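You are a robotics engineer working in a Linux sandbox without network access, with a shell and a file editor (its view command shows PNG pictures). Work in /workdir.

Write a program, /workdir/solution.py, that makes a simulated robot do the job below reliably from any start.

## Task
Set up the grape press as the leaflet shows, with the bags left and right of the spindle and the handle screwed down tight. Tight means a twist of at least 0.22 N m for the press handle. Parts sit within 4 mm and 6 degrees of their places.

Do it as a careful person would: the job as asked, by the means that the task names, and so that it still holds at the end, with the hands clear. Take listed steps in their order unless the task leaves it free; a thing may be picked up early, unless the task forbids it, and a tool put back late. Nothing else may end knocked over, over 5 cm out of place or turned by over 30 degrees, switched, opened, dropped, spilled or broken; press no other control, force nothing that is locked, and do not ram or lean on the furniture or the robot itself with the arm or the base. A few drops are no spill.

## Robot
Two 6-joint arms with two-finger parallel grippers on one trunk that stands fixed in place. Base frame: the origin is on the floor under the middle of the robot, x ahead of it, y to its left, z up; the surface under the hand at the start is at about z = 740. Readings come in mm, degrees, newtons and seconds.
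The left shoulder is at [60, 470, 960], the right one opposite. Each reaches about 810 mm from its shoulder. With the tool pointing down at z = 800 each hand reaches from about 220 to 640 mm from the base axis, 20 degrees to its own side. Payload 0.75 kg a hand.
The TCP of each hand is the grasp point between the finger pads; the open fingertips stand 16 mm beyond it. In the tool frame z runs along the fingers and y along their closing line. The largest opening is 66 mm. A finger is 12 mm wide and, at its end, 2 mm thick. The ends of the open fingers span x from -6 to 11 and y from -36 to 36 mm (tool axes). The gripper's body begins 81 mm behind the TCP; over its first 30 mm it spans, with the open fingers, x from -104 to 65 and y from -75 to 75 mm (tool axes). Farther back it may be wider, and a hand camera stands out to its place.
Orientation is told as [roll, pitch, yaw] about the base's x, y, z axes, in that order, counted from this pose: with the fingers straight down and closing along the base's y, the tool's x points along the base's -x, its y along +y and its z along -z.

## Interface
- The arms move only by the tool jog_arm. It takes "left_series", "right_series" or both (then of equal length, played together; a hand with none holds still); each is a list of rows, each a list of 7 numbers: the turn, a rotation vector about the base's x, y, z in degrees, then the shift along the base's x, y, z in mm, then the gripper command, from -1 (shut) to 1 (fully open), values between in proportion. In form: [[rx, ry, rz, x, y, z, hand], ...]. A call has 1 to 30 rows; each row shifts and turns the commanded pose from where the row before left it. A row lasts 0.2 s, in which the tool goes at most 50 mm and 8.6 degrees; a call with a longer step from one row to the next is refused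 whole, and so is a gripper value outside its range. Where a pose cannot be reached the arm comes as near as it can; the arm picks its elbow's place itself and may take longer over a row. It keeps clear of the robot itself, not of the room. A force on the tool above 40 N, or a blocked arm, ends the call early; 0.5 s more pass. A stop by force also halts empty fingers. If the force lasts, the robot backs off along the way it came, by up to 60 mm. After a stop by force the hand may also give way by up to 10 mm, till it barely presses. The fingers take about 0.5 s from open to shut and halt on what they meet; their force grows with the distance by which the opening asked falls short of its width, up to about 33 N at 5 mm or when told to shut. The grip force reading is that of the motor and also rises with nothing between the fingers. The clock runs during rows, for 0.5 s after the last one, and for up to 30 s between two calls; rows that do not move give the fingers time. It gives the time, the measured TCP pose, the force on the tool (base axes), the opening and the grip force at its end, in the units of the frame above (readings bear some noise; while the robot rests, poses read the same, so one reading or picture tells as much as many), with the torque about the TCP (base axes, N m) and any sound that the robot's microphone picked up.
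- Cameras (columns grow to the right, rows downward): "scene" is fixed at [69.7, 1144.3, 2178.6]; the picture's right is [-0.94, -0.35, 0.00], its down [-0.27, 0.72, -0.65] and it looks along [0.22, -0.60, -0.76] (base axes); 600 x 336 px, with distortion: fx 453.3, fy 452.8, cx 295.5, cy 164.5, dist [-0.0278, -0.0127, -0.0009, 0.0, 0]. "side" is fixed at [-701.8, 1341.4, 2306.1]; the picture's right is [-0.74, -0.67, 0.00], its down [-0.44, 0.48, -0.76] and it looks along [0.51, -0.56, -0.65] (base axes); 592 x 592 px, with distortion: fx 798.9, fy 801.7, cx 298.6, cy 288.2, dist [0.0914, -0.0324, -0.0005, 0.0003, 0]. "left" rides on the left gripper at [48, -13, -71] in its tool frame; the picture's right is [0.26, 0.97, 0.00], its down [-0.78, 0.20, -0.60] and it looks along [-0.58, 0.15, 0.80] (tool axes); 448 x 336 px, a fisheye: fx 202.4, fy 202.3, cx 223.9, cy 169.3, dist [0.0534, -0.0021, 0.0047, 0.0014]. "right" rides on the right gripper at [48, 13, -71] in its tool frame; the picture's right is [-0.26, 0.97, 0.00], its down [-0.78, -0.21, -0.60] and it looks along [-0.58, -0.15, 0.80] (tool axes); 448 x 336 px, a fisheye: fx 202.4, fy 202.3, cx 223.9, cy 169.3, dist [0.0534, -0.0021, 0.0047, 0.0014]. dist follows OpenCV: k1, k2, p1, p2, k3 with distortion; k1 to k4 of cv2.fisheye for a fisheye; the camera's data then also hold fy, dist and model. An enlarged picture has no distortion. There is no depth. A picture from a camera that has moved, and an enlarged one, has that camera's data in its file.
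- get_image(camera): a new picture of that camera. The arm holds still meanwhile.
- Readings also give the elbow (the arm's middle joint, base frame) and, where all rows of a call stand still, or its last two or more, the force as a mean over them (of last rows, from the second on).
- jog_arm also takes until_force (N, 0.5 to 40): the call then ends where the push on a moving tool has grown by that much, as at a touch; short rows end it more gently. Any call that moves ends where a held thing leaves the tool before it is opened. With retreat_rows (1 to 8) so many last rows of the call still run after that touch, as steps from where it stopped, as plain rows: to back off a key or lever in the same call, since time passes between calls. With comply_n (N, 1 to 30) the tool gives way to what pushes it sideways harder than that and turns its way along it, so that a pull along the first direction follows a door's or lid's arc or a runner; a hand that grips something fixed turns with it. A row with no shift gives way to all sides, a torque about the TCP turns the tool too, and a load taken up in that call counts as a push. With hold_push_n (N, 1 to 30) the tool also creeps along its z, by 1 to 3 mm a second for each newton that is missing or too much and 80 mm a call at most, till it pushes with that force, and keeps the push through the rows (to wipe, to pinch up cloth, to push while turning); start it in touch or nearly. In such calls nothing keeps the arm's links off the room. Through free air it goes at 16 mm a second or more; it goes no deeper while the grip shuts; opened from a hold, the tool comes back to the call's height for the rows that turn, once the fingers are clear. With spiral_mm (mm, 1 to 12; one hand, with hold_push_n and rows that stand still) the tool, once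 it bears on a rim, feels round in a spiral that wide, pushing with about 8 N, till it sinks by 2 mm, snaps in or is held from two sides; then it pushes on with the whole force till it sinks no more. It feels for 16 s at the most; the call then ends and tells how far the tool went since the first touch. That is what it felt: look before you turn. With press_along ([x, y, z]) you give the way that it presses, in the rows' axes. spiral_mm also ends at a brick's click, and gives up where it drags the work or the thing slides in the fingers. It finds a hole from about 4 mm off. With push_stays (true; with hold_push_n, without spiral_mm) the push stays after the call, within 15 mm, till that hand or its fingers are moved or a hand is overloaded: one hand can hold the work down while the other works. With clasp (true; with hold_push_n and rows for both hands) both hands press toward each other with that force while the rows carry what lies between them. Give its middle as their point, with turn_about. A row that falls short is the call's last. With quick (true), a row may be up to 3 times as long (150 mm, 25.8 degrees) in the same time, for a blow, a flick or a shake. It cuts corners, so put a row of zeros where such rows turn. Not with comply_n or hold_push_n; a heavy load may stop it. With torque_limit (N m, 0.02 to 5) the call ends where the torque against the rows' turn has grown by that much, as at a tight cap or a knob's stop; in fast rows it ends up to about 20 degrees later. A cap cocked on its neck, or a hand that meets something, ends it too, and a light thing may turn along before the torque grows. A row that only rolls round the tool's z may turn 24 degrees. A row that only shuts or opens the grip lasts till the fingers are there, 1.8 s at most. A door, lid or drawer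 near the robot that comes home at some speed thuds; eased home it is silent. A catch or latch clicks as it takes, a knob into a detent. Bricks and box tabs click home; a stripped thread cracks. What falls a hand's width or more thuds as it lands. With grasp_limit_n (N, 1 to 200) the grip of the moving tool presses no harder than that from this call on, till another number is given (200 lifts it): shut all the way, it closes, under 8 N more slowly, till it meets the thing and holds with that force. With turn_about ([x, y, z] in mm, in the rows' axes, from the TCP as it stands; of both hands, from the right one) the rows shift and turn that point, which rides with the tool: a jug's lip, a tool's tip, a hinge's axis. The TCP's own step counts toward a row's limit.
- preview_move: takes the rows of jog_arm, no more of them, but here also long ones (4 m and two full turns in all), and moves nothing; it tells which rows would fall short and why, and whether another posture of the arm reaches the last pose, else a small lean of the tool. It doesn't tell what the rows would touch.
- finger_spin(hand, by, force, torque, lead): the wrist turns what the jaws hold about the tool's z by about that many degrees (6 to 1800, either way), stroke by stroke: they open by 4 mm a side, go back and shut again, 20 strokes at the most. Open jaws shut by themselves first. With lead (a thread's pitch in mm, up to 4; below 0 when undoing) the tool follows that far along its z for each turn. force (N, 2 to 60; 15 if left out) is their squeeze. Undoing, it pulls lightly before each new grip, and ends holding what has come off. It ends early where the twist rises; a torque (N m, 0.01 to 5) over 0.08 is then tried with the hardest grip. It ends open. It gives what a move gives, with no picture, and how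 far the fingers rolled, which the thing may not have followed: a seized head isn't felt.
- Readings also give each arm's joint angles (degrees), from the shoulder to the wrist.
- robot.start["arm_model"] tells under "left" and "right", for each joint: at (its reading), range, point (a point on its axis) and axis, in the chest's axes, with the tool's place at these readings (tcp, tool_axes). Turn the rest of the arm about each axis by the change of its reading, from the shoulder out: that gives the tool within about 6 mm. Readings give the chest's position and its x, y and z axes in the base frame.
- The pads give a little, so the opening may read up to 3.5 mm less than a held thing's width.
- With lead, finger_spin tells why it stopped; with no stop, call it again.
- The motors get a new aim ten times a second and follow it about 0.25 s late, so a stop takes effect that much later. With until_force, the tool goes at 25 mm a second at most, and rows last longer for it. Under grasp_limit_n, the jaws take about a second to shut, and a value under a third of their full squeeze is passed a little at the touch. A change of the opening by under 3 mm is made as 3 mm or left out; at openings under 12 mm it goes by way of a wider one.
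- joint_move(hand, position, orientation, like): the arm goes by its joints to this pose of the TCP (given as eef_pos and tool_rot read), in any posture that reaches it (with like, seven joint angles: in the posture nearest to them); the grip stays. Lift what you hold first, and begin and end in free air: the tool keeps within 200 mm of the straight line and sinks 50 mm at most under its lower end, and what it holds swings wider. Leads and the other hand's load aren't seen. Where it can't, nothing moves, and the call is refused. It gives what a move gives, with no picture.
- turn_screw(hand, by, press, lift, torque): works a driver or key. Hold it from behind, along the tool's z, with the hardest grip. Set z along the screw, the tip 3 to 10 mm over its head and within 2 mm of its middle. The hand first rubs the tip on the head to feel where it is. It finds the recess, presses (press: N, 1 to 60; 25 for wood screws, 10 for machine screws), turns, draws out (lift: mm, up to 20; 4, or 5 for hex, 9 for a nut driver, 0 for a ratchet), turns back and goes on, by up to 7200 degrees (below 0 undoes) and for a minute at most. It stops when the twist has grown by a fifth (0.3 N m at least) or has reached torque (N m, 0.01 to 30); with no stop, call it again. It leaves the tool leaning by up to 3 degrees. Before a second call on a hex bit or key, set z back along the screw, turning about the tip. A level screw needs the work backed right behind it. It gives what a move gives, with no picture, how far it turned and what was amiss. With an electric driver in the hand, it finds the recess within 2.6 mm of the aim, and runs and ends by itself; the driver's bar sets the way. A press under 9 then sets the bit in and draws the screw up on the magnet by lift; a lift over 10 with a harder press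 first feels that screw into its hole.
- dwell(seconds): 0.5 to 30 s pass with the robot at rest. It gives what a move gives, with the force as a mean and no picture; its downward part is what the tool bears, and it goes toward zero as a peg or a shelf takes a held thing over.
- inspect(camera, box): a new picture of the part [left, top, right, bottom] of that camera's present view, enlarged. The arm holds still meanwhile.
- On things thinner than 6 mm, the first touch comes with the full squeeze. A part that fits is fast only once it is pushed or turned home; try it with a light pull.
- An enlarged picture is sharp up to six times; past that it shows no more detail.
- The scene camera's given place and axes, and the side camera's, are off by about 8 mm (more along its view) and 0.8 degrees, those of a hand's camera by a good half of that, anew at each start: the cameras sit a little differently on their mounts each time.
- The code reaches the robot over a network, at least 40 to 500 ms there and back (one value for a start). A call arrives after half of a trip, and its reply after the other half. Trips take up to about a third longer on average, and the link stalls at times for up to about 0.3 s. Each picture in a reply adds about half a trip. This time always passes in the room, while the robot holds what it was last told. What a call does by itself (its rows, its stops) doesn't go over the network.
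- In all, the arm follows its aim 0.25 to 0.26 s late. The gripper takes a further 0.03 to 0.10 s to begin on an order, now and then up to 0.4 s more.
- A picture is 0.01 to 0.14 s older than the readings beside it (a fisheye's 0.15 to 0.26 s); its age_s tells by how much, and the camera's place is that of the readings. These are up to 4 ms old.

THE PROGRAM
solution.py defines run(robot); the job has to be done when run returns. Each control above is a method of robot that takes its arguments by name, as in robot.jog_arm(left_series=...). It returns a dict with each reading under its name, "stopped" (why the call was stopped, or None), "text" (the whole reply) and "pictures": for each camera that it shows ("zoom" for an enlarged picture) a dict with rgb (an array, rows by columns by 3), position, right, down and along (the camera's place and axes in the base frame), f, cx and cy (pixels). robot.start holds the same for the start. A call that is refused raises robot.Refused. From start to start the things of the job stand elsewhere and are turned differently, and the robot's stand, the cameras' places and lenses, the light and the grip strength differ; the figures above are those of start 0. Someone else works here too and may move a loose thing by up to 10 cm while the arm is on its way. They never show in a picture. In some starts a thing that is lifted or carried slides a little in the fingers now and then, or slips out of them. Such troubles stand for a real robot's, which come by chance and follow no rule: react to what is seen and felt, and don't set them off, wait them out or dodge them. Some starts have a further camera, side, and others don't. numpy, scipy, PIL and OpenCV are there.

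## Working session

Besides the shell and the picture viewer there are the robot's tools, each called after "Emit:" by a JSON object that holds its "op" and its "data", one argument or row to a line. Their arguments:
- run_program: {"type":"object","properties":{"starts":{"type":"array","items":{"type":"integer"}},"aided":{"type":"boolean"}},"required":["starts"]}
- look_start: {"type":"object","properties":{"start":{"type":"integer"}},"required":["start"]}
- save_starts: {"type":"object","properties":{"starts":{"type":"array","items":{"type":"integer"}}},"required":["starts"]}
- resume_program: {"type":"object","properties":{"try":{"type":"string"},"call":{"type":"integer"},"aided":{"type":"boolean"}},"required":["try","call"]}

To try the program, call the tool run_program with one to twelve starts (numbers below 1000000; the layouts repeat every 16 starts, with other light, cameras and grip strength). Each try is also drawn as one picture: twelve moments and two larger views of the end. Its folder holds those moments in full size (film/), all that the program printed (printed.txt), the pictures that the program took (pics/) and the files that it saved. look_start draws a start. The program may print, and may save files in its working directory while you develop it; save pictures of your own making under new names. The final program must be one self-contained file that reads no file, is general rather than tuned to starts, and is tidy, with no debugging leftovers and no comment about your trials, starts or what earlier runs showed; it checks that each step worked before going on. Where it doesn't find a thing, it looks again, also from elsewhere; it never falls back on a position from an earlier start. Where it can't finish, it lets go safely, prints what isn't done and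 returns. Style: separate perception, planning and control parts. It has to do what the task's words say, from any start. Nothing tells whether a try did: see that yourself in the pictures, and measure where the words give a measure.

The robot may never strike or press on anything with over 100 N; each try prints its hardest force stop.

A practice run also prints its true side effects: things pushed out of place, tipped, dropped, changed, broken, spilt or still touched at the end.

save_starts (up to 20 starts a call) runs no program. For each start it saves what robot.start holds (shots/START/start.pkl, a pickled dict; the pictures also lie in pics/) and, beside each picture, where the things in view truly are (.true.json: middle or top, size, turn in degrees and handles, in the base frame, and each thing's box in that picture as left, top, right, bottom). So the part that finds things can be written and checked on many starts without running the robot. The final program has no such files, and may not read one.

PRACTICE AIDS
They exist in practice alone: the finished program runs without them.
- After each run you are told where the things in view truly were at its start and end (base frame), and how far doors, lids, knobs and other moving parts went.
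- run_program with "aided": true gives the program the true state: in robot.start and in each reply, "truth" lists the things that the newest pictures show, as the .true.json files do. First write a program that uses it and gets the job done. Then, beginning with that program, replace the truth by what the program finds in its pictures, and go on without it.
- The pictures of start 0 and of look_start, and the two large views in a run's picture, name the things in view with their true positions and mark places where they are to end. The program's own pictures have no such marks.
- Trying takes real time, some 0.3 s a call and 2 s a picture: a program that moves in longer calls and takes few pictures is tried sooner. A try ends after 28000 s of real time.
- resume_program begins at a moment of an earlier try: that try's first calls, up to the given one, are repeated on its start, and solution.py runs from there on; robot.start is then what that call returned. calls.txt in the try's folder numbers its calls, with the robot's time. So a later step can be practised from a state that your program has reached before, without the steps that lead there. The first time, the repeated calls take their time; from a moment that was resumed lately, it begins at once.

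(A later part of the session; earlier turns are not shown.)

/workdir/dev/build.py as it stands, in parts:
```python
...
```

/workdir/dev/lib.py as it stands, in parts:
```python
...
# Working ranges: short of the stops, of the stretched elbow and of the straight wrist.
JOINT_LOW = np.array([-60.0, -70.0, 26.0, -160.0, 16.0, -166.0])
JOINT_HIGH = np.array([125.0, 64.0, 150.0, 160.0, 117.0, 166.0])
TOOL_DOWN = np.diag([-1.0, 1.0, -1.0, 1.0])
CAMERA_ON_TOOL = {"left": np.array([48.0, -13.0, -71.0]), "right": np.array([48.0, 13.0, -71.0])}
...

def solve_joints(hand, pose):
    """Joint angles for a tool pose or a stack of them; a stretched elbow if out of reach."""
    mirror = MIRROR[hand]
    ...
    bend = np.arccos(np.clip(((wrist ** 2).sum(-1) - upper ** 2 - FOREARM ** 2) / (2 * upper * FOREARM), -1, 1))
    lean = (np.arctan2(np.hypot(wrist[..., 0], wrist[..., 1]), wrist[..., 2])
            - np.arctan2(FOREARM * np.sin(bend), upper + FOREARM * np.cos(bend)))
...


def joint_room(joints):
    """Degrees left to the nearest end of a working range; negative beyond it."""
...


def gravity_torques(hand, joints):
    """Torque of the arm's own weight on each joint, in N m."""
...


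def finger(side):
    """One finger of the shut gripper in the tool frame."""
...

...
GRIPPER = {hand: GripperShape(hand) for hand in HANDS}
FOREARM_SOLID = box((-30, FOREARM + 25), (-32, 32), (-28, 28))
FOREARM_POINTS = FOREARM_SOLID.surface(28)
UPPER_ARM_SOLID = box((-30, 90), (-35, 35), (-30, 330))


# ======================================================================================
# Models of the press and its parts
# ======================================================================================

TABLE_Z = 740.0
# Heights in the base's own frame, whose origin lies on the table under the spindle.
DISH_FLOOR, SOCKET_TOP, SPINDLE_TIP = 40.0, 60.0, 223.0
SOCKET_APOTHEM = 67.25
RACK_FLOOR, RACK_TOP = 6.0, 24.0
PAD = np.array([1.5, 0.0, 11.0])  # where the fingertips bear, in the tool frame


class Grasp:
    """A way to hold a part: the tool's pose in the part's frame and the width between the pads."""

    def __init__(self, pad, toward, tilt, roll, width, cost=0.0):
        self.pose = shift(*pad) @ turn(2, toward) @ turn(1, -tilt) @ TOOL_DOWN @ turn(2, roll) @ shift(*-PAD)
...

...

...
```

View /workdir/view/b.png

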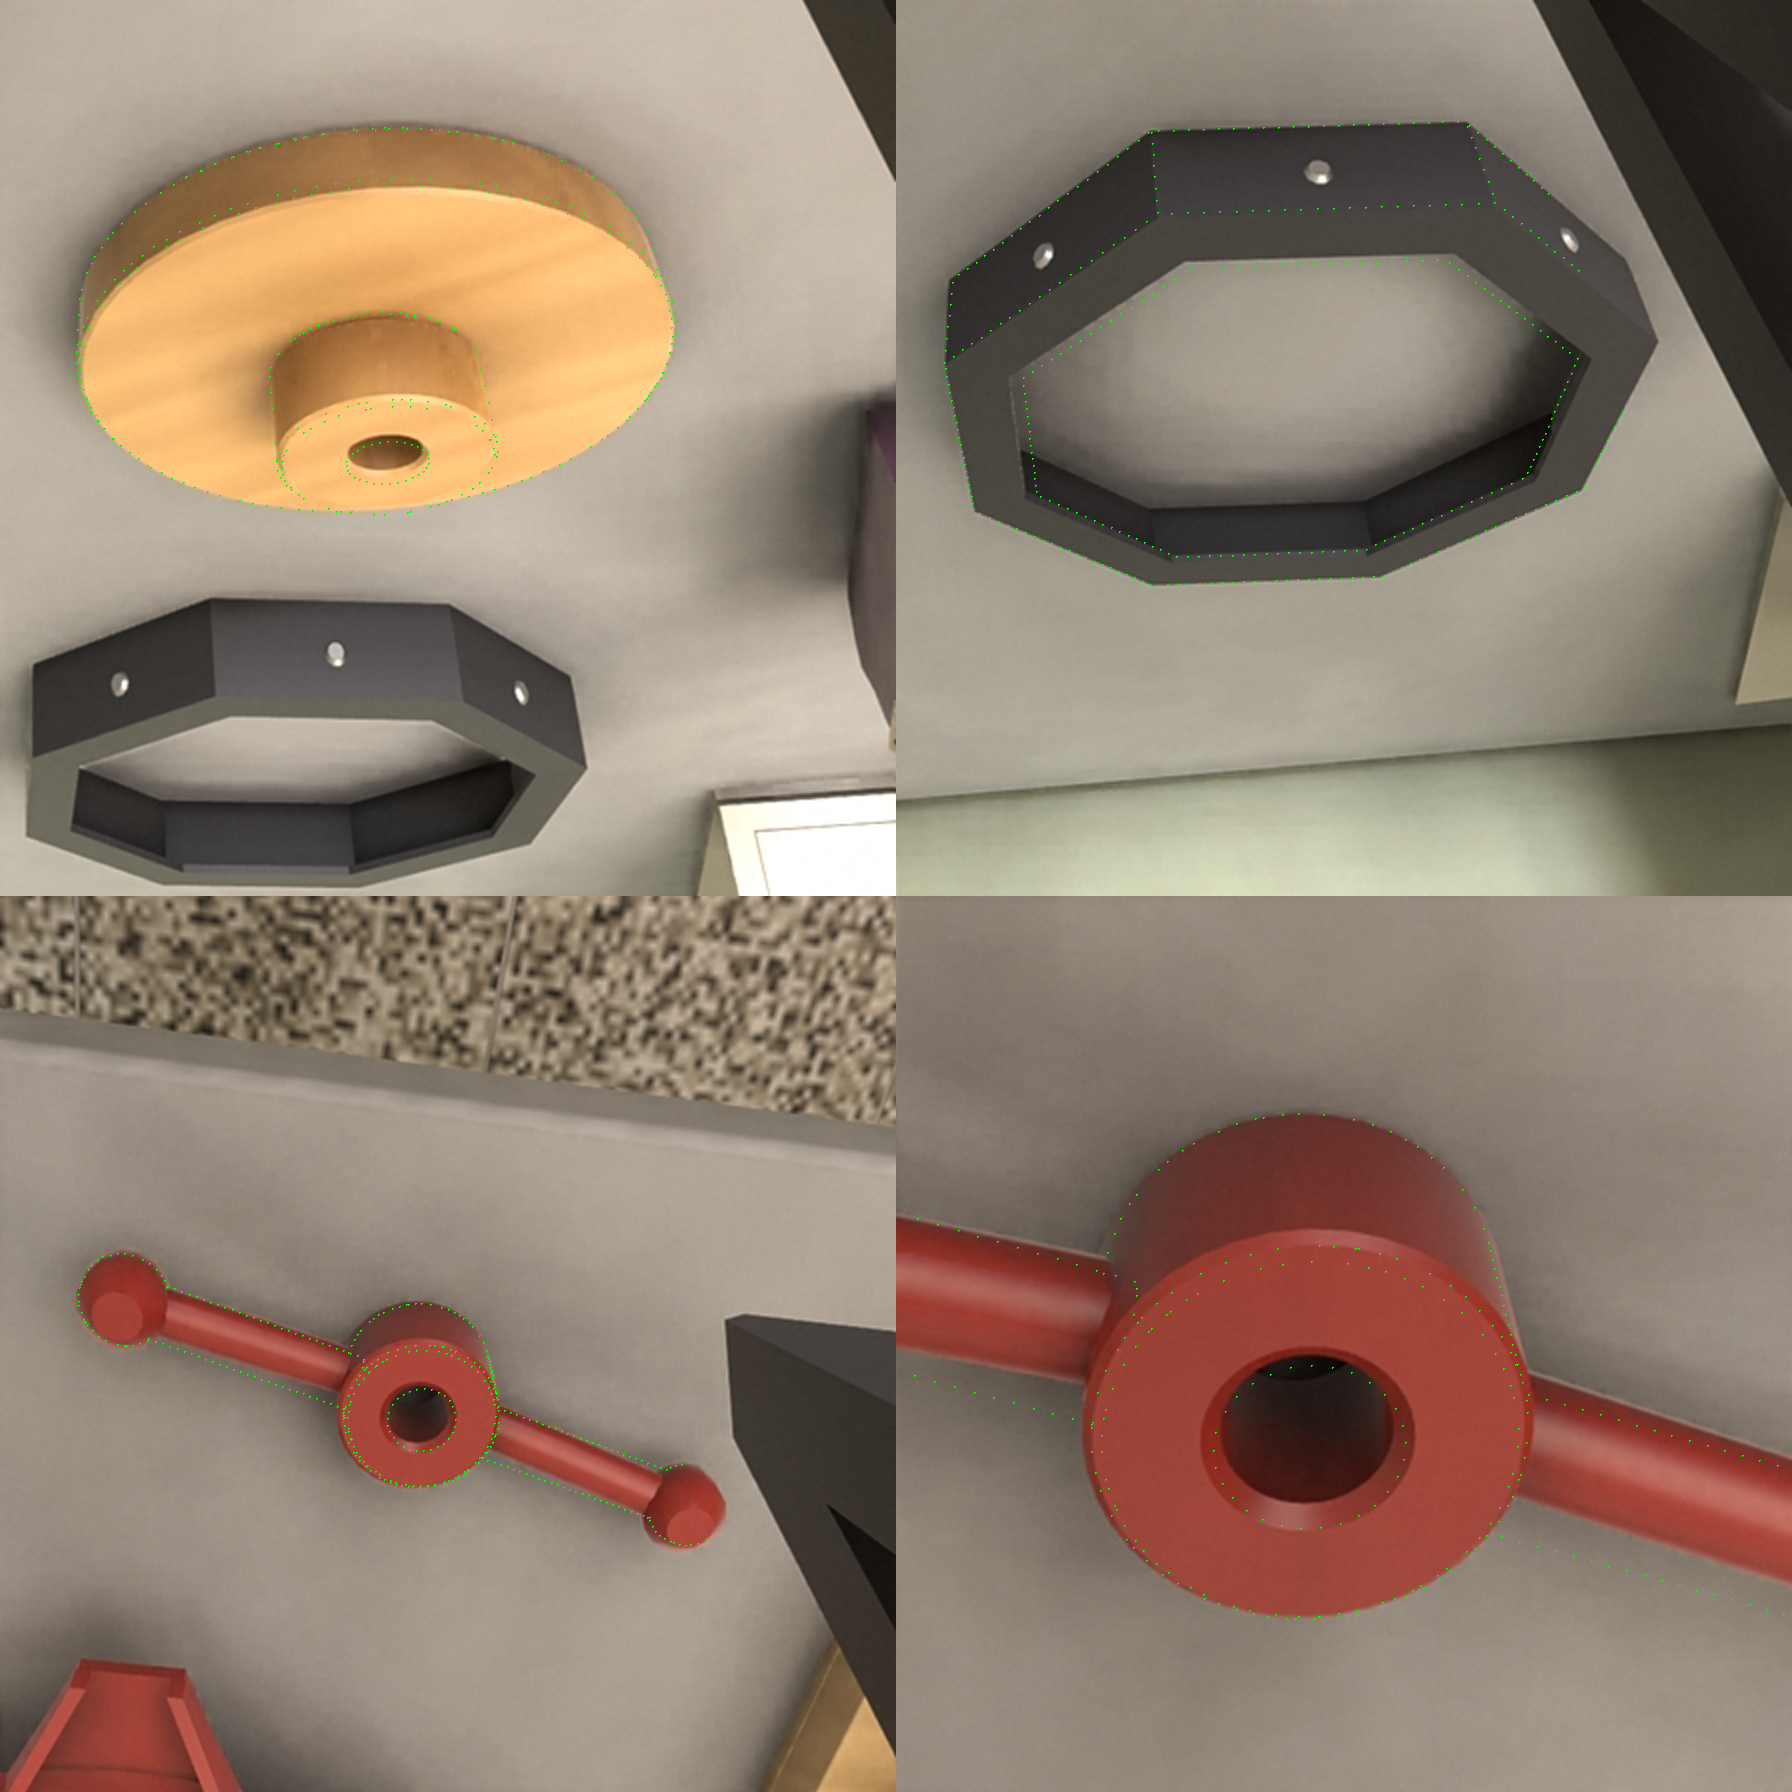

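View /workdir/view/c.png

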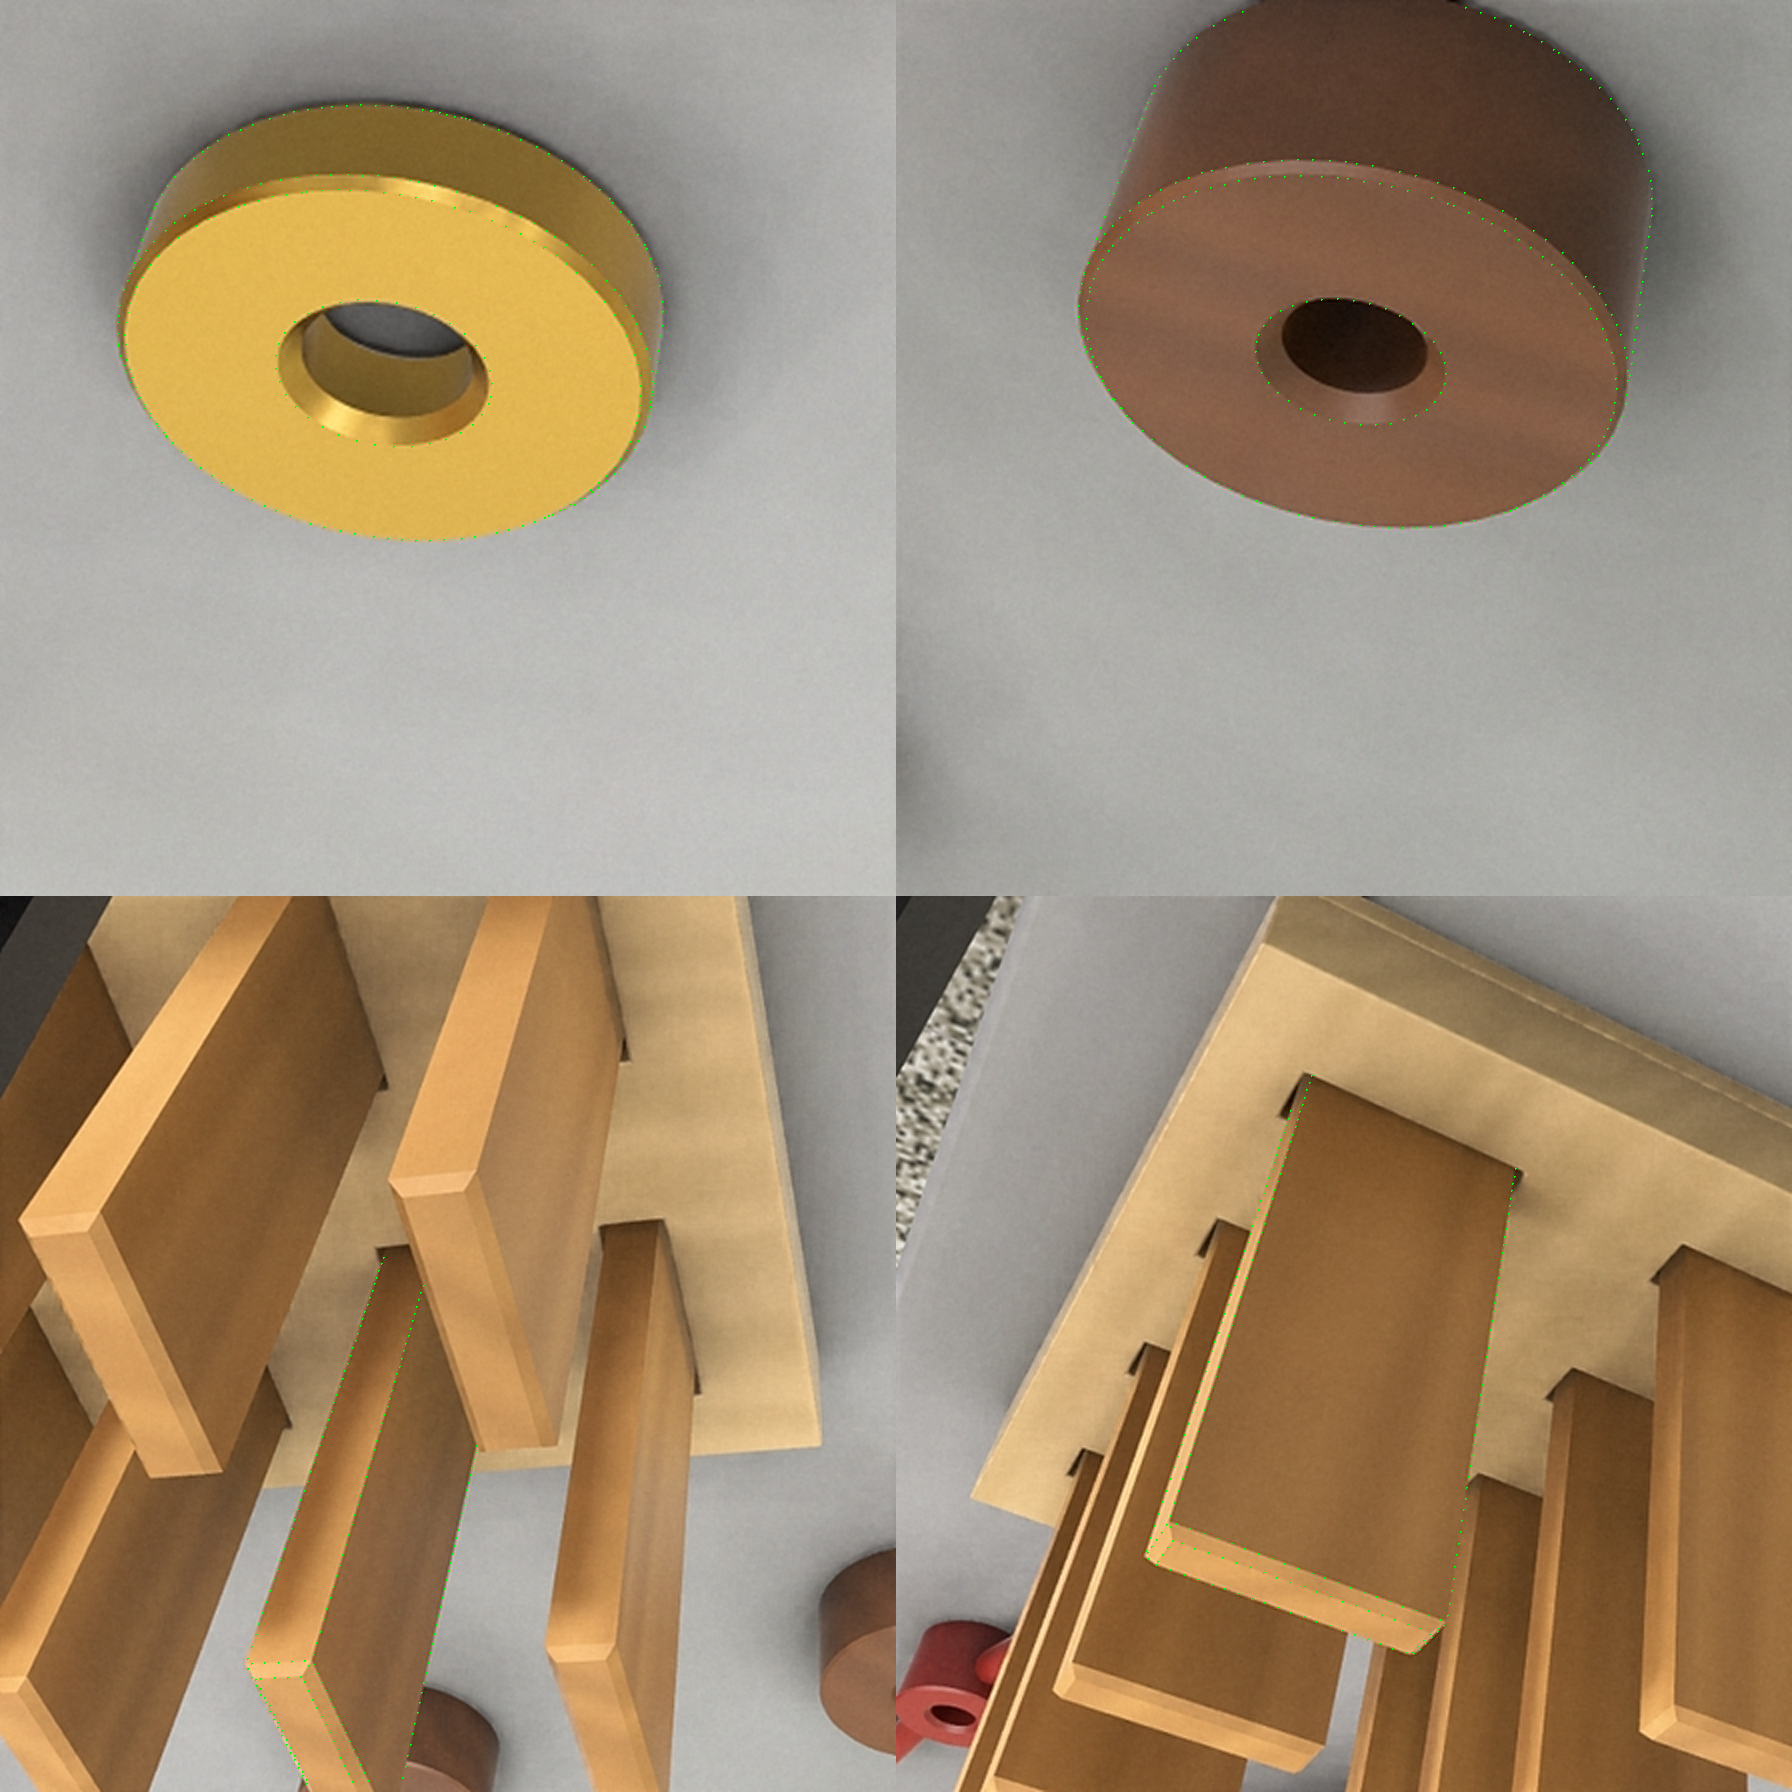

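```bash
cd /workdir; python3 - <<'E'
s=open('/workdir/src/20_robot_model.py').read()
s=s.replace('''JOINT_LOW = np.array([-60.0, -70.0, 26.0, -160.0, 16.0, -166.0])
JOINT_HIGH = np.array([125.0, 64.0, 150.0, 160.0, 117.0, 166.0])''','''JOINT_LOW = np.array([-60.0, -70.0, 25.0, -165.0, 16.0, -168.0])
JOINT_HIGH = np.array([125.0, 69.0, 150.0, 165.0, 120.0, 168.0])''')
s=s.replace('''def solve_joints(hand, pose):
    """Joint angles for a tool pose or a stack of them; a stretched elbow if out of reach."""''','''def solve_joints(hand, pose, least_elbow=0.0):
    """Joint angles for a tool pose or a stack of them; what is too far away is pointed at."""''')
s=s.replace('''    lean = (np.arctan2''','''    bend = np.maximum(bend, np.radians(least_elbow - crank))
    lean = (np.arctan2''')
a=s.index('def joint_room'); b=s.index('def gravity_torques')
s=s[:a]+s[b:]
a=s.index('def finger(side)')
s=s[:a]+'''class ArmModel:
    """How an arm's true joint angles and its camera differ from what it reports."""
    SAG = np.array([0.0, -0.015, -0.11, 0.04, -0.3, 0.0])  # degrees per N m of its own weight
    # Prior spread of the errors: joint offsets, extra sag, turn and shift of the camera.
    SPREAD = np.r_[1.5, 1.5, 1.5, 3, 3, 3, 0.001, 0.03, 0.05, 0.1, 0.3, 0.1, [0.45] * 3, [5.0] * 3]

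    def __init__(self, hand, nominal_mount, errors=np.zeros(18)):
        self.hand, self.nominal_mount, self.errors = hand, nominal_mount, errors
        self.mount = nominal_mount @ screw(errors[12:])

    def misreading(self, joints):
        return self.errors[:6] + (self.SAG + self.errors[6:12]) * gravity_torques(self.hand, joints)

    def true_joints(self, readings):
        return readings + self.misreading(readings)

    def readings(self, joints):
        return joints - self.misreading(joints - self.errors[:6])

    def camera(self, joints):
        return tool_pose(self.hand, joints) @ self.mount

    def room(self, joints):
        """Degrees left to the nearest end of a working range; negative beyond it."""
        stops = self.errors[:6] * [1, 1, 0, 1, 0, 1]
        return np.minimum(joints - stops - JOINT_LOW, JOINT_HIGH - joints + stops).min(-1)


'''+s[a:]
s=s[:s.index('FOREARM_SOLID =')]+'''FOREARM_SOLID = box((-30, FOREARM + 25), (-32, 32), (-28, 28))
FOREARM_POINTS = FOREARM_SOLID.surface(28)
UPPER_ARM_SOLID = box((-30, 90), (-35, 35), (-30, 330))
# Balls (x, y, z, radius) that cover the hand, in the tool frame.
HAND_BALLS = np.array([[0, 22, -15, 40], [0, -22, -15, 40], [0, 45, -75, 52], [0, -45, -75, 52], [45, 0, -82, 35],
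                       [-75, 0, -114, 48], [-8, 0, -135, 55], [-8, 0, -195, 55]], float)


def arm_solids(hand, joints, opening):
    _, upper, fore, _, _, _, tool = arm_frames(hand, joints)
    return [(UPPER_ARM_SOLID, upper), (FOREARM_SOLID, fore)] + GRIPPER[hand].solids(tool, opening)


def arm_balls(hand, joints, load=np.empty((0, 4))):
    """Centres and radii of balls that cover an arm; load adds balls that ride with the tool."""
    _, upper, fore, _, _, _, tool = arm_frames(hand, joints)
    riding = np.vstack([HAND_BALLS, load])
    centres = [apply(upper, np.outer([0.5, 0.75, 1], UPPER_ARM)),
               apply(fore, np.outer([0.2, 0.4, 0.6, 0.8], [FOREARM, 0, 0])), apply(tool, riding[:, :3])]
    return np.concatenate(centres, -2), np.r_[[60] * 3, [52] * 4, riding[:, 3]]
'''
open('/workdir/src/20_robot_model.py','w').write(s)

s=open('/workdir/src/30_parts.py').read()
s=s.replace('''
# Where the parts belong''','''STAND = Kind("robot stand", [box((-100, 185), (-640, 640), (0, 105))])
UNSEEN = Kind("unseen things", [box((230, 900), (-800, 800), (0, 240)), box((690, 900), (-800, 800), (0, 330))])

# Where the parts belong''')
open('/workdir/src/30_parts.py','w').write(s)

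s=open('/workdir/src/50_planning.py').read()
s=s[:s.index('class Option')]+'''class Space:
    """Where one arm, with what it holds, can go among the things and beside the other arm."""

    def __init__(self, model, things, other_balls, opening, load=None):
        self.model, self.hand, self.other_balls = model, model.hand, other_balls
        self.relief, self.rng = Relief(things), np.random.default_rng(0)
        shape = GRIPPER[self.hand]
        self.points, self.load_balls = shape.points(opening)[shape.sparse], np.empty((0, 4))
        if load:
            self.points = np.vstack([self.points, apply(load.pose, load.kind.points)])
            self.load_balls = np.append(load.middle(), load.kind.radius)[None]

    def apart(self, joints):
        """Gap to the other arm."""
        centres, radii = arm_balls(self.hand, joints, self.load_balls)
        other_centres, other_radii = self.other_balls
        gaps = np.linalg.norm(centres[..., None, :] - other_centres, axis=-1) - radii[:, None] - other_radii
        return gaps.min((-1, -2))

    def free(self, joints, margin):
        frames = arm_frames(self.hand, joints)
        return ((self.relief.depth(apply(frames[-1], self.points), margin) < -margin)
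                & (self.relief.depth(apply(frames[2], FOREARM_POINTS), margin) < -margin)
                & (self.apart(joints) > margin))

    def connects(self, start, goal, margin):
        steps = int(np.abs(goal - start).max() * 12 / margin) + 2
        return all(self.free(np.linspace(start, goal, count), margin).all() for count in (6, steps))

    def climb(self, joints, margin):
        """Postures straight up from the given one until the hand is in free air, or None."""
        pose, rungs = tool_pose(self.hand, joints), [joints]
        for height in np.arange(10, 330, 10):
            if self.free(rungs[-1], margin):
                return rungs
            rungs.append(solve_joints(self.hand, shift(z=height) @ pose, min(JOINT_LOW[2], joints[2])))
            if self.model.room(rungs[-1]) < -5 or np.abs(rungs[-1] - rungs[-2]).max() > 25:
                break
        return None

    def cross(self, start, goal, margin):
        """Corner postures of a short free path between two free postures, or None."""
        if self.connects(start, goal, margin):
            return [start, goal]
        weights = np.array([3, 3, 2.5, 1, 1, 0.6])
        for corners, scatter in ((1, 18), (1, 40), (2, 25), (2, 45)):
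            along = np.sort(self.rng.uniform(0, 1, (400, corners, 1)), axis=1)
            vias = start + along * (goal - start) + self.rng.normal(size=(400, corners, 6)) * scatter / weights ** 0.5
            vias = np.clip(vias, JOINT_LOW + 5, JOINT_HIGH - 5)
            paths = [[start, *via, goal] for via in vias[self.free(vias, margin + 10).all(1)]]
            paths.sort(key=lambda path: np.linalg.norm(np.diff(path, axis=0) * weights, axis=1).sum())
            for path in paths[:60]:
                if all(self.connects(a, b, margin) for a, b in zip(path, path[1:])):
                    return path
        return None

    def route(self, start, goal):
        """The way up, the way across and the way down, as lists of postures; None if there is none."""
        for margin in (24, 12):
            up, down = self.climb(start, margin), self.climb(goal, margin)
            across = up and down and self.cross(up[-1], down[-1], margin)
            if across:
                return up, across, down[::-1]
        return None


def look_postures(model, target, distances, elevations=range(15, 90, 10)):
    """Postures whose camera has the target in the part of its picture that the fingers leave free."""
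    sight = unit(np.array([-0.24, -CAMERA_ON_TOOL[model.hand][1] / 200, 1.0]))
    to_tool = screw(np.r_[np.degrees(np.cross(sight, UP)), 0, 0, 0]) @ shift(*-CAMERA_ON_TOOL[model.hand])
    azimuth, elevation, roll = (grid.ravel() for grid in np.meshgrid(range(0, 360, 12), elevations, range(0, 360, 20)))
    aims = shift(*target) @ turn(2, azimuth) @ turn(1, -90 - elevation) @ turn(2, roll)
    joints = solve_joints(model.hand, np.vstack([aims @ shift(z=-distance) @ to_tool for distance in distances]))
    return joints[model.room(joints) > 7]


def spread_postures(postures, count):
    """So many of the postures, as unlike each other as can be, in an order that keeps the way short."""
    scaled = postures / np.maximum(postures.std(0), 1)
    chosen = [int(np.argmin(np.linalg.norm(scaled - scaled.mean(0), axis=1)))]
    while len(chosen) < count:
        chosen.append(int(np.linalg.norm(scaled[:, None] - scaled[chosen], axis=2).min(1).argmax()))
    tour = [chosen.pop(0)]
    while chosen:
        tour.append(chosen.pop(int(np.abs(postures[chosen] - postures[tour[-1]]).max(1).argmin())))
    return postures[tour]


class Option:
    """One hand with one grasp at one pose of a part; drop is how far above it the hand has to let go."""

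    def __init__(self, hand, grasp, part_pose, cost, drop):
        self.hand, self.grasp, self.part_pose, self.cost, self.drop = hand, grasp, part_pose, cost, drop

    def tool(self):
        return self.part_pose @ self.grasp.pose


def posture_cost(model, joints):
    """Grows toward the ends of the joints' ranges, most toward the stretched elbow."""
    stretch = np.maximum(0, 1 - (joints[..., 2] - JOINT_LOW[2]) / 35)
    return np.maximum(0, 1 - model.room(joints) / 20) ** 2 + stretch ** 2


def hand_options(model, grasps, poses, relief, gap, most_drop):
    """For each grasp the best of the part's poses at which this hand can use it, or None."""
    hand, poses = model.hand, np.array(poses)
    tools = poses[None] @ np.array([grasp.pose for grasp in grasps])[:, None]
    joints, highest, raised = (solve_joints(hand, shift(z=z) @ tools, least)
                               for z, least in ((0, 0), (most_drop, 0), (120, JOINT_LOW[2])))
    room, most_room = model.room(joints), model.room(highest)
    usable = (np.maximum(room, most_room) >= 0) & (model.room(raised) >= -3) & (np.abs(raised - joints).max(-1) < 75)
    least_drops = most_drop * np.clip(-room / np.maximum(most_room - room, 1e-6), 0, 1)
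    postures = posture_cost(model, joints)
    result = []
    for index, grasp in enumerate(grasps):
        best = None
        points = GRIPPER[hand].points(min(grasp.width + gap, MAX_OPENING))
        for which in sorted(np.flatnonzero(usable[index]), key=postures[index].__getitem__):
            cost = grasp.cost + postures[index, which]
            if best and cost >= best.cost:
                break
            placed = apply(tools[index, which], points)
            drop = max(least_drops[index, which], relief.depth(placed, 1.5) + 0.5)
            if drop > most_drop:
                continue
            if relief.depth(apply(arm_frames(hand, joints[index, which])[2], FOREARM_POINTS), 15) > -10:
                continue
            crowding = np.clip(relief.depth(placed[points[:, 2] < -10], 6) + 8 - drop, 0, 12)
            cost += 0.08 * drop + 0.05 * crowding
            if not best or cost < best.cost:
                best = Option(hand, grasp, poses[which], cost, drop)
        result.append(best)
    return result


def options(models, kind, poses, relief, gap, most_drop=0.0):
    poses = [pose @ twist for pose in poses for twist in kind.turns]
    return [option for hand in HANDS for option in hand_options(models[hand], kind.grasps, poses, relief, gap, most_drop)]


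def pick_options(models, kind, pose, others):
    return options(models, kind, [pose], Relief(others + [Thing(kind, pose)]), kind.pick_gap)


def place_options(models, kind, poses, others):
    return options(models, kind, poses, Relief(others), kind.release_gap, kind.most_drop)


def best_carry(picks, places):
    """The cheapest pair of options with the same hand and grasp, as (cost, pick, place), or None."""
    pairs = [(pick.cost + place.cost, pick, place) for pick, place in zip(picks, places) if pick and place]
    return min(pairs, key=lambda pair: pair[0], default=None)
'''
open('/workdir/src/50_planning.py','w').write(s)
E
cat > src/45_detection.py <<'E'


def find_base(view):
    """Rough place of the base's middle: the big red disc. None if the view shows none."""
    rgb = view.smooth + 6
    red = (rgb[..., 0] > 1.8 * rgb[..., 1]) & (rgb[..., 0] > 1.6 * rgb[..., 2]) & (rgb[..., 2] > 0.62 * rgb[..., 1])
    x, y = np.mgrid[250:800:4, -450:450:4]
    places = np.dstack([x, y, np.full(x.shape, TABLE_Z + 50)])
    radius = 4 * np.hypot(*np.mgrid[-32:33, -32:33])
    template = (radius < 104) - 0.5 * ((radius >= 112) & (radius < 128))
    match = cv2.filter2D(sample(red.astype(np.float32), view.project(places)), -1, template / (radius < 104).sum(),
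                         borderType=cv2.BORDER_CONSTANT)
    return places.reshape(-1, 3)[match.argmax()] if match.max() > 0.4 else None


class Sighting:
    """The base as one hand's camera saw it at known joint readings."""

    def __init__(self, hand, readings, view, fit):
        self.hand, self.readings = hand, readings
        self.seen = inverse(view.pose) @ fit.pose @ shift(z=SOCKET_TOP)
        self.doubt = np.hypot(fit.doubt, [0.07] * 3 + [0.4] * 3)


def calibrate(models, base, sightings):
    """The arm models and the base's pose that explain the sightings best."""
    def unpack(x):
        fitted = {hand: ArmModel(hand, models[hand].nominal_mount, x[18 * i:18 * i + 18] * ArmModel.SPREAD)
                  for i, hand in enumerate(HANDS)}
        return fitted, shift(x[36], x[37], TABLE_Z) @ turn(2, x[38])

    def residuals(x):
        fitted, pose = unpack(x)
        rows = []
        for hand, model in fitted.items():
            own = [sighting for sighting in sightings if sighting.hand == hand]
            if own:
                cameras = model.camera(model.true_joints(np.array([sighting.readings for sighting in own])))
                miss = inverse(pose @ shift(z=SOCKET_TOP)) @ cameras @ np.array([sighting.seen for sighting in own])
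                rows.append(np.c_[rotation_vector(miss), miss[:, :3, 3]] / [sighting.doubt for sighting in own])
        return np.r_[np.vstack(rows).ravel(), x[:36], x[38] / 3]

    x = np.r_[np.concatenate([models[hand].errors / ArmModel.SPREAD for hand in HANDS]), base[:2, 3], heading(base[:, 0])]
    x = robust_fit(residuals, x, 6 * len(sightings), scale=30, iterations=2)
    x = robust_fit(residuals, x, 6 * len(sightings), scale=3, iterations=2)
    return unpack(x)
E
cat > src/60_control.py <<'E'


# ======================================================================================
# Control
# ======================================================================================

class Trouble(Exception):
    """A step did not go as planned."""


def reported_tool(reply, hand):
    pose = shift(*reply[hand + "_eef_pos"])
    pose[:3, :3] = Rotation.from_euler("xyz", reply[hand + "_tool_rot"], degrees=True).as_matrix()
    return pose @ TOOL_DOWN


def reported_camera(picture):
    pose = shift(*picture["position"])
    axes = np.array([picture["right"], picture["down"], picture["along"]]).T
    pose[:3, :3] = Rotation.from_matrix(axes).as_matrix()
    return pose


class Arm:
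    """One arm with its gripper and camera. Poses and joint angles are true ones, not readings."""
    # The soft joints come to rest off their aim: by their weight, and by friction against the last motion.
    DROOP, DROOP_PER_LOAD = np.array([0, -0.33, 0, 0, 0, 0]), np.array([0, 0.16, 0.19, 0.2, 0, 0])
    LAG, LAG_PER_LOAD = np.array([0.07, 0.28, 0.35, 0.15, 0.17, 0.08]), np.array([0, 0.055, 0, 0, 0, 0])
    DEAD_BAND = np.array([0.06, 0.3, 0.25, 0.15, 0.15, 0.2])

    def __init__(self, robot, hand):
        self.robot, self.hand, self.lens = robot, hand, robot.start["pictures"][hand]
        self.model = ArmModel(hand, inverse(reported_tool(robot.start, hand)) @ reported_camera(self.lens))
        self.take_readings(robot.start)
        self.aim = reported_tool(robot.start, hand)  # the commanded pose, as the robot has it
        self.grip = 1.0
        self.trim, self.direction = np.zeros(6), np.zeros(6)
        self.load = None  # the Thing in the hand, with its pose in the tool frame

    def take_readings(self, reply):
        """Joint readings, made finer by the reported tool pose."""
        coarse, back = np.delete(reply[self.hand + "_joint angles"], 2), inverse(reported_tool(reply, self.hand))

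        def residuals(joints):
            miss = back @ tool_pose(self.hand, joints)
            return np.r_[(joints - coarse) / 0.04, miss[:3, 3] / 0.1, rotation_vector(miss) / 0.07]

        self.readings = robust_fit(residuals, coarse, 0, 1, iterations=1)
        self.opening, self.squeeze = reply[self.hand + "_grip_width"], reply[self.hand + "_finger_force"]
        self.reply = reply

    def joints(self):
        return self.model.true_joints(self.readings)

    def pose(self):
        return tool_pose(self.hand, self.joints())

    def solids(self):
        return arm_solids(self.hand, self.joints(), self.opening)

    def balls(self, joints=None):
        load = [np.append(self.load.middle(), self.load.kind.radius)] if self.load else np.empty((0, 4))
        return arm_balls(self.hand, self.joints() if joints is None else joints, load)

    def row_to(self, aim):
        """Rows that take the commanded pose to a new aim."""
        step = np.r_[rotation_vector(aim @ inverse(self.aim)), aim[:3, 3] - self.aim[:3, 3]]
        count = int(max(np.linalg.norm(step[:3]) / 8.4, np.linalg.norm(step[3:]) / 49)) + 1
        self.aim = aim
        return [[*map(float, step / count), self.grip]] * count

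    def play(self, rows):
        for first in range(0, len(rows), 30):
            reply = self.robot.jog_arm(**{self.hand + "_series": rows[first:first + 30]})
            self.take_readings(reply)
            if reply["stopped"]:
                self.aim = reported_tool(reply, self.hand)
                raise Trouble(f"the {self.hand} arm stopped: {reply['stopped']}")

    def synchronise(self, rise):
        """Rise, then give the robot an absolute aim, from which later rows count."""
        self.play(self.row_to(shift(z=rise) @ self.aim))
        angles = Rotation.from_matrix((self.aim @ TOOL_DOWN)[:3, :3]).as_euler("xyz", degrees=True)
        self.take_readings(self.robot.joint_move(
            hand=self.hand, position=self.aim[:3, 3].tolist(), orientation=angles.tolist(),
            like=np.insert(self.readings, 2, 0).tolist()))

    def rows_through(self, postures):
        """One row for each posture, aimed so that the soft joints end up there."""
        rows, last = [], self.joints()
        for joints in postures:
            moving = np.abs(joints - last) > self.DEAD_BAND
            self.direction = np.where(moving, np.sign(joints - last), self.direction)
            last = np.where(moving, joints, last)
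            torques = gravity_torques(self.hand, joints)
            ahead = self.direction * (self.LAG + self.LAG_PER_LOAD * np.abs(torques))
            aim = self.model.readings(joints) + ahead - self.DROOP - self.DROOP_PER_LOAD * torques + self.trim
            aim[1:3] = min(aim[1], JOINT_HIGH[1] + 0.9), max(aim[2], 15.0)
            rows += self.row_to(tool_pose(self.hand, aim))
        return rows

    def paced(self, corners, pace):
        """Postures along the corners, about pace mm apart, with gentle ends."""
        corners = np.array(corners)
        legs = np.diff(corners, axis=0)
        travel = np.linalg.norm(np.diff(tool_pose(self.hand, corners)[:, :3, 3], axis=0), axis=1)
        marks = np.r_[0, np.cumsum(np.maximum(travel, 7 * np.abs(legs).max(1)) + 1e-6)]
        share = np.linspace(0, 1, int(1.3 * marks[-1] / pace) + 2)[1:]
        share = 0.4 * share + 0.3 * (1 - np.cos(np.pi * share))
        return [np.array([np.interp(s * marks[-1], marks, column) for column in corners.T]) for s in share]

    def follow(self, route):
        up, across, down = route
        postures = self.paced(up, 18) if len(up) > 1 else []
        for leg in zip(across, across[1:]):
            postures += self.paced(leg, 40)
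        postures += self.paced(down, 18) if len(down) > 1 else []
        self.trim *= 0.5
        self.play(self.rows_through(postures + postures[-1:]))

    def glide(self, pose, pace=8.0, learn=True):
        """Go straight to a pose nearby; in free air, learn from where the arm came to rest."""
        start = self.pose()
        step = np.r_[rotation_vector(pose @ inverse(start)), pose[:3, 3] - start[:3, 3]]
        count = int(max(np.linalg.norm(step[3:]), 4 * np.linalg.norm(step[:3])) / pace) + 1
        poses = [shift(*start[:3, 3]) @ screw(step * (i + 1) / count) @ shift(*-start[:3, 3]) @ start for i in range(count)]
        postures = list(solve_joints(self.hand, np.array(poses), JOINT_LOW[2] - 4))
        self.play(self.rows_through(postures + postures[-1:]))
        if learn:
            self.trim = np.clip(self.trim + 0.7 * (postures[-1] - self.joints()), -3, 3)

    def miss(self, pose, point):
        """How far a point of the tool frame is from where the pose would put it."""
        return apply(self.pose(), point) - apply(pose, point)

    def settle(self, pose, point, tolerance, rise_tolerance=3.0, tries=6):
        """Glide until a point of the tool frame is within the tolerance sideways."""
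        for _ in range(tries):
            self.glide(pose)
            miss = self.miss(pose, point)
            if np.hypot(*miss[:2]) < tolerance and abs(miss[2]) < rise_tolerance:
                break

    def open_to(self, opening):
        self.grip = float(np.clip(2 * opening / MAX_OPENING - 1, -1, 1))
        self.play(self.row_to(self.aim) * 3)

    def blank_view(self, joints=None):
        """What the camera's geometry is at a posture, without taking a picture."""
        return View(self.lens, self.model.camera(self.joints() if joints is None else joints))

    def picture(self, points=None, border=0.1):
        """The camera's whole view, or the part of it round the points, enlarged."""
        self.take_readings(self.robot.dwell(seconds=0.5))
        view = self.blank_view()
        if points is None:
            return View(self.robot.get_image(camera=self.hand)["pictures"][self.hand], view.pose)
        pixels = np.clip(view.project(points), 0, view.size)
        middle, half = (pixels.min(0) + pixels.max(0)) / 2, max((0.5 + border) * np.ptp(pixels, axis=0).max(), 35)
        corners = np.r_[np.maximum(middle - half, 0), np.minimum(middle + half, view.size)]
        return View(self.robot.inspect(camera=self.hand, box=[int(c) for c in corners])["pictures"]["zoom"], view.pose)
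E
cat > src/70_workcell.py <<'E'


class Workcell:
    """Both arms and what is known of the table."""

    def __init__(self, robot):
        self.arms = {hand: Arm(robot, hand) for hand in HANDS}
        self.things = [Thing(STAND, shift(z=TABLE_Z)), Thing(UNSEEN, shift(z=TABLE_Z))]
        self.base = None

    @property
    def models(self):
        return {hand: arm.model for hand, arm in self.arms.items()}

    def space(self, arm, other_joints=None):
        other = self.arms[OTHER[arm.hand]]
        return Space(arm.model, self.things, other.balls(other_joints), arm.opening, arm.load)

    def travel(self, arm, goal):
        """Go to a posture; the other arm makes way if it has to."""
        route = self.space(arm).route(arm.joints(), goal)
        if route is None:
            self.park(self.arms[OTHER[arm.hand]])
            route = self.space(arm).route(arm.joints(), goal)
        if route is None:
            raise Trouble(f"the {arm.hand} arm finds no free way")
        arm.follow(route)

    def park(self, arm):
        route = self.space(arm).route(arm.joints(), PARKED)
        if route is None:
            raise Trouble(f"the {arm.hand} arm finds no free way back")
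        arm.follow(route)

    def screens(self, but=()):
        """All solids that may hide something."""
        things = [thing for thing in self.things if len(thing.kind.edges) and thing not in but]
        return [solid for owner in things + list(self.arms.values()) for solid in owner.solids()]

    def wake(self):
        """Bring both arms from wherever they stand to their own sides."""
        for arm in self.arms.values():
            arm.synchronise(max(15.0, TABLE_Z + 320 - arm.aim[2, 3]))
        for arm in sorted(self.arms.values(), key=lambda arm: MIRROR[arm.hand] * arm.aim[1, 3]):
            self.park(arm)

    def free_looks(self, arm, target, distances, margin, elevations=range(15, 90, 10)):
        postures = look_postures(arm.model, target, distances, elevations)
        postures = postures[np.random.default_rng(0).permutation(len(postures))[:900]]
        return postures[self.space(arm).free(postures, margin)]

    def sight_base(self, arm, rough):
        """Measure the base from where the arm is. While the arm's errors are unknown, find it first."""
        pose, spread = self.base, [0.7, 0.7, 0.7, 4, 4, 4]
        if rough:
            middle = find_base(arm.picture())
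            if middle is None:
                return None
            pose, spread = shift(middle[0], middle[1], TABLE_Z), [3.5, 3.5, 4.5, 9, 9, 10]
        view = arm.picture(apply(pose, BASE.solids[0].corners), border=0.12)
        view.screens = arm.solids()
        fits = [fit_pose(BASE, pose, [view], spread, pose @ shift(z=SOCKET_TOP))]
        while fits[-1].share < 0.7 and len(fits) < 4:
            pose = max(fits, key=lambda fit: fit.share).pose
            fits.append(fit_pose(BASE, pose, [view], [3, 3, 3, 4, 4, 7], pose @ shift(z=SOCKET_TOP)))
        fit = max(fits, key=lambda fit: fit.share)
        print(arm.hand, len(fits), round(fit.share, 2), fit.count, np.round(fit.pose[:3, 3], 1), np.round(rotation_vector(fit.pose), 2))  # DEV
        return Sighting(arm.hand, arm.readings, view, fit) if fit.share > 0.55 and fit.count > 150 else None

    def learn(self, sightings):
        start = shift(535, 0, TABLE_Z) if self.base is None else self.base
        models, self.base = calibrate(self.models, start, sightings)
        for hand, arm in self.arms.items():
            arm.model = models[hand]

    def calibrate_arms(self):
        """Look at the base from many postures, to learn where it is and how each arm misreads."""
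        sightings = []
        for hand, arm in self.arms.items():
            target = np.array([535, -50, TABLE_Z + 50]) if self.base is None else apply(self.base, [0, 0, 50])
            postures = self.free_looks(arm, target, [420], 60, [45, 55, 65])
            for posture in spread_postures(postures, 6):
                self.travel(arm, posture)
                sightings += filter(None, [self.sight_base(arm, rough=True)])
                if any(sighting.hand == hand for sighting in sightings):
                    break
            else:
                raise Trouble("the base is not to be seen")
            self.learn(sightings)
            self.things[1:] = [Thing(CLUTTER, self.base), Thing(BASE, self.base), Thing(LEAFLET, self.base)]
            postures = self.free_looks(arm, apply(self.base, [0, 0, 50]), [240, 300, 380], 50, range(25, 80, 10))
            for posture in spread_postures(postures, 12):
                self.travel(arm, posture)
                sightings += filter(None, [self.sight_base(arm, sum(s.hand == hand for s in sightings) < 4)])
                self.learn(sightings)
            if sum(sighting.hand == hand for sighting in sightings) < 6:
                raise Trouble(f"the {hand} camera does not see the base well")
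            self.park(arm)
        self.things[1:] = [Thing(CLUTTER, self.base), Thing(BASE, self.base), Thing(LEAFLET, self.base)]
        self.sightings = sightings  # DEV
E
python3 - <<'E'
s=open('/workdir/src/30_parts.py').read()
s=s.replace('''
# Where the parts belong''','''CLUTTER = Kind("unseen parts", [box((-250, 300), (-680, 680), (0, 125))])

# Where the parts belong''')
open('/workdir/src/30_parts.py','w').write(s)
s=open('/workdir/src/20_robot_model.py').read()
s=s.replace("TOOL_DOWN =","PARKED = np.array([5.0, -25.0, 105.0, 0.0, 85.0, 0.0])\nTOOL_DOWN =",1)
open('/workdir/src/20_robot_model.py','w').write(s)
E
python3 dev/build.py; cat > dev/harness.py <<'E'
"""dev only: logging robot proxy + checkpoints"""
import pickle, os, numpy as np
import lib
np.set_printoptions(suppress=True,linewidth=200)
class Proxy:
    def __init__(s,robot,n=0): s._r=robot; s.n=n; s.Refused=robot.Refused; s.start=robot.start; s.truth=robot.start.get('truth'); s.time=0
    def __getattr__(s,name):
        f=getattr(s._r,name)
        def call(**k):
            s.n+=1; r=f(**k)
            if r.get('truth'): s.truth=r['truth']
            s.time=r.get('time_s',s.time)
            return r
        return call
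class P(pickle.Pickler):
    def persistent_id(s,o):
        if isinstance(o,Proxy): return 'robot'
        if isinstance(o,lib.Kind): return [k for k,v in vars(lib).items() if v is o][0]
class U(pickle.Unpickler):
    def persistent_load(s,i): return s.robot if i=='robot' else getattr(lib,i)
def save(name,robot,obj):
    with open(name+'.ck','wb') as f: P(f).dump((robot.n,obj))
    print('checkpoint',name,'call',robot.n,'time',robot.time)
def load(path,robot=None):
    with open(path if path.startswith('/') else f'/workdir/runs/{path}.ck','rb') as f:
        u=U(f); u.robot=robot; n,obj=u.load()
    if robot is not None: robot.n=n
    return obj
VIEWS=[]
_pic=lib.Arm.picture
def picture(s,*a,**k):
    v=_pic(s,*a,**k); VIEWS.append(dict(n=s.robot.n,hand=s.hand,readings=s.readings.copy(),opening=s.opening,view=v)); return v
lib.Arm.picture=picture
def dump():
    for d in VIEWS:
        for k in ('smooth','edge_maps','classes'): d['view'].__dict__.pop(k,None)
    with open('views.ck','wb') as f: P(f).dump((0,VIEWS))
E
cat > solution.py <<'E'
import sys
sys.path.insert(0, '/workdir/dev')
from lib import *
import harness as H
def run(robot):
    robot=H.Proxy(robot)
    try:
        c=Workcell(robot); c.wake(); c.calibrate_arms()
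        print(c.base[:3,3],heading(c.base[:,0]))
        for h in HANDS: print(np.round(c.models[h].errors,2))
        H.save('cal',robot,c)
    finally: H.dump()
E
cd dev; python3 - <<'E'
from lib import *
import pickle,time
for h in HANDS: print(tool_pose(h,PARKED).round(2))
# start poses of all layouts: can the arms park?
class R: pass
for s in range(16):
    r=R(); r.start=pickle.load(open(f'/workdir/shots/{s}/start.pkl','rb')); c=Workcell(r); t=time.time()
    out=[]
    for arm in c.arms.values():
        out.append(np.round(arm.aim[:3,3])); out.append(arm.readings.round())
        arm.readings=solve_joints(arm.hand,shift(z=max(15,1060-arm.aim[2,3]))@arm.aim)
    for arm in sorted(c.arms.values(), key=lambda arm: MIRROR[arm.hand] * arm.aim[1, 3]):
        rt=c.space(arm).route(arm.joints(),PARKED); out.append(rt and [len(x) for x in rt]); arm.readings=PARKED
    print(s,*out,round(time.time()-t,2))
E
```

```text
[[-9.60000e-01  9.00000e-02  2.60000e-01  3.33270e+02]
 [ 8.00000e-02  1.00000e+00 -2.00000e-02  4.46090e+02]
 [-2.60000e-01  0.00000e+00 -9.70000e-01  1.11626e+03]
 [ 0.00000e+00  0.00000e+00  0.00000e+00  1.00000e+00]]
[[-9.60000e-01 -9.00000e-02  2.60000e-01  3.33270e+02]
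 [-8.00000e-02  1.00000e+00  2.00000e-02 -4.46090e+02]
 [-2.60000e-01  0.00000e+00 -9.70000e-01  1.11626e+03]
 [ 0.00000e+00  0.00000e+00  0.00000e+00  1.00000e+00]]
0 [ 436.  349. 1031.] [18.  8. 86.  0. 87. 18.] [ 288.  -23. 1038.] [ 63.  32.  47.   0. 102.  63.] [1, 2, 1] [1, 2, 1] 0.07
1 [ 310.  170. 1107.] [ 50.   8.  71.   0. 102.  50.] [ 339.  -97. 1043.] [53. 23. 62.  0. 97. 53.] [1, 2, 1] [1, 2, 1] 0.07
2 [ 294.  198. 1103.] [49.  1. 81.  0. 99. 49.] [ 285.  -42. 1052.] [ 62.  27.  52.   0. 101.  62.] [1, 2, 1] [1, 2, 1] 0.07
3 [ 389.  322. 1019.] [24.  1. 96. -0. 83. 24.] [ 342.  -83. 1015.] [54. 25. 63.  0. 93. 54.] [1, 2, 1] [1, 2, 1] 0.07
4 [ 330.  257. 1105.] [38. -2. 84. -0. 99. 38.] [ 340.  -92. 1021.] [53. 23. 65.  0. 93. 53.] [1, 2, 1] [1, 2, 1] 0.07
5 [ 371.  322. 1019.] [ 25.  -2. 100.   0.  83.  25.] [ 283.  -53. 1044.] [62. 24. 59. -0. 98. 62.] [1, 2, 1] [1, 2, 1] 0.07
6 [ 411.  286. 1034.] [28.  8. 85. -0. 88. 28.] [344. -74. 986.] [54. 27. 65. -0. 88. 54.] [1, 2, 1] [1, 2, 1] 0.07
7 [ 329.  129. 1039.] [52. 15. 74. -0. 92. 52.] [ 273.  -94. 1054.] [60. 15. 71.  0. 95. 60.] [1, 2, 1] [1, 2, 1] 0.07
8 [ 308.  174. 1118.] [ 50.   7.  70.  -0. 104.  50.] [ 316. -157. 1073.] [51. 10. 75. -0. 96. 50.] [1, 2, 1] [1, 2, 1] 0.07
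9 [328. 129. 987.] [52. 16. 82.  0. 82. 52.] [ 311. -167. 1073.] [50.  7. 78. -0. 95. 50.] [1, 2, 1] [1, 2, 1] 0.07
10 [ 333.  253. 1101.] [38. -1. 84.  0. 98. 38.] [ 287.  -34. 1069.] [ 63.  31.  43.   0. 107.  62.] [1, 2, 1] [1, 2, 1] 0.07
11 [ 330.  256. 1102.] [38. -2. 84.  0. 99. 38.] [ 288.  -20. 1044.] [ 63.  33.  44.  -0. 104.  63.] [1, 2, 1] [1, 2, 1] 0.07
12 [380. 171. 987.] [43. 17. 81. -0. 83. 43.] [ 307. -174. 1074.] [50.  6. 80. -0. 95. 50.] [1, 2, 1] [1, 2, 1] 0.07
13 [ 298.  191. 1101.] [50.  2. 79. -0. 99. 49.] [ 346.  -67. 1030.] [55. 30. 53.  0. 98. 54.] [1, 2, 1] [1, 2, 1] 0.07
14 [ 349.  414. 1061.] [ 11. -12. 103.  -0.  90.  11.] [352.  -4. 985.] [ 58.  47.  30.  -0. 104.  58.] [1, 2, 1] [1, 2, 1] 0.07
15 [ 310.  732. 1052.] [-46.   2.  90.  -0.  90. -46.] [ 332. -118. 1013.] [52. 18. 75.  0. 88. 52.] [1, 2, 1] [1, 2, 1] 0.07
```

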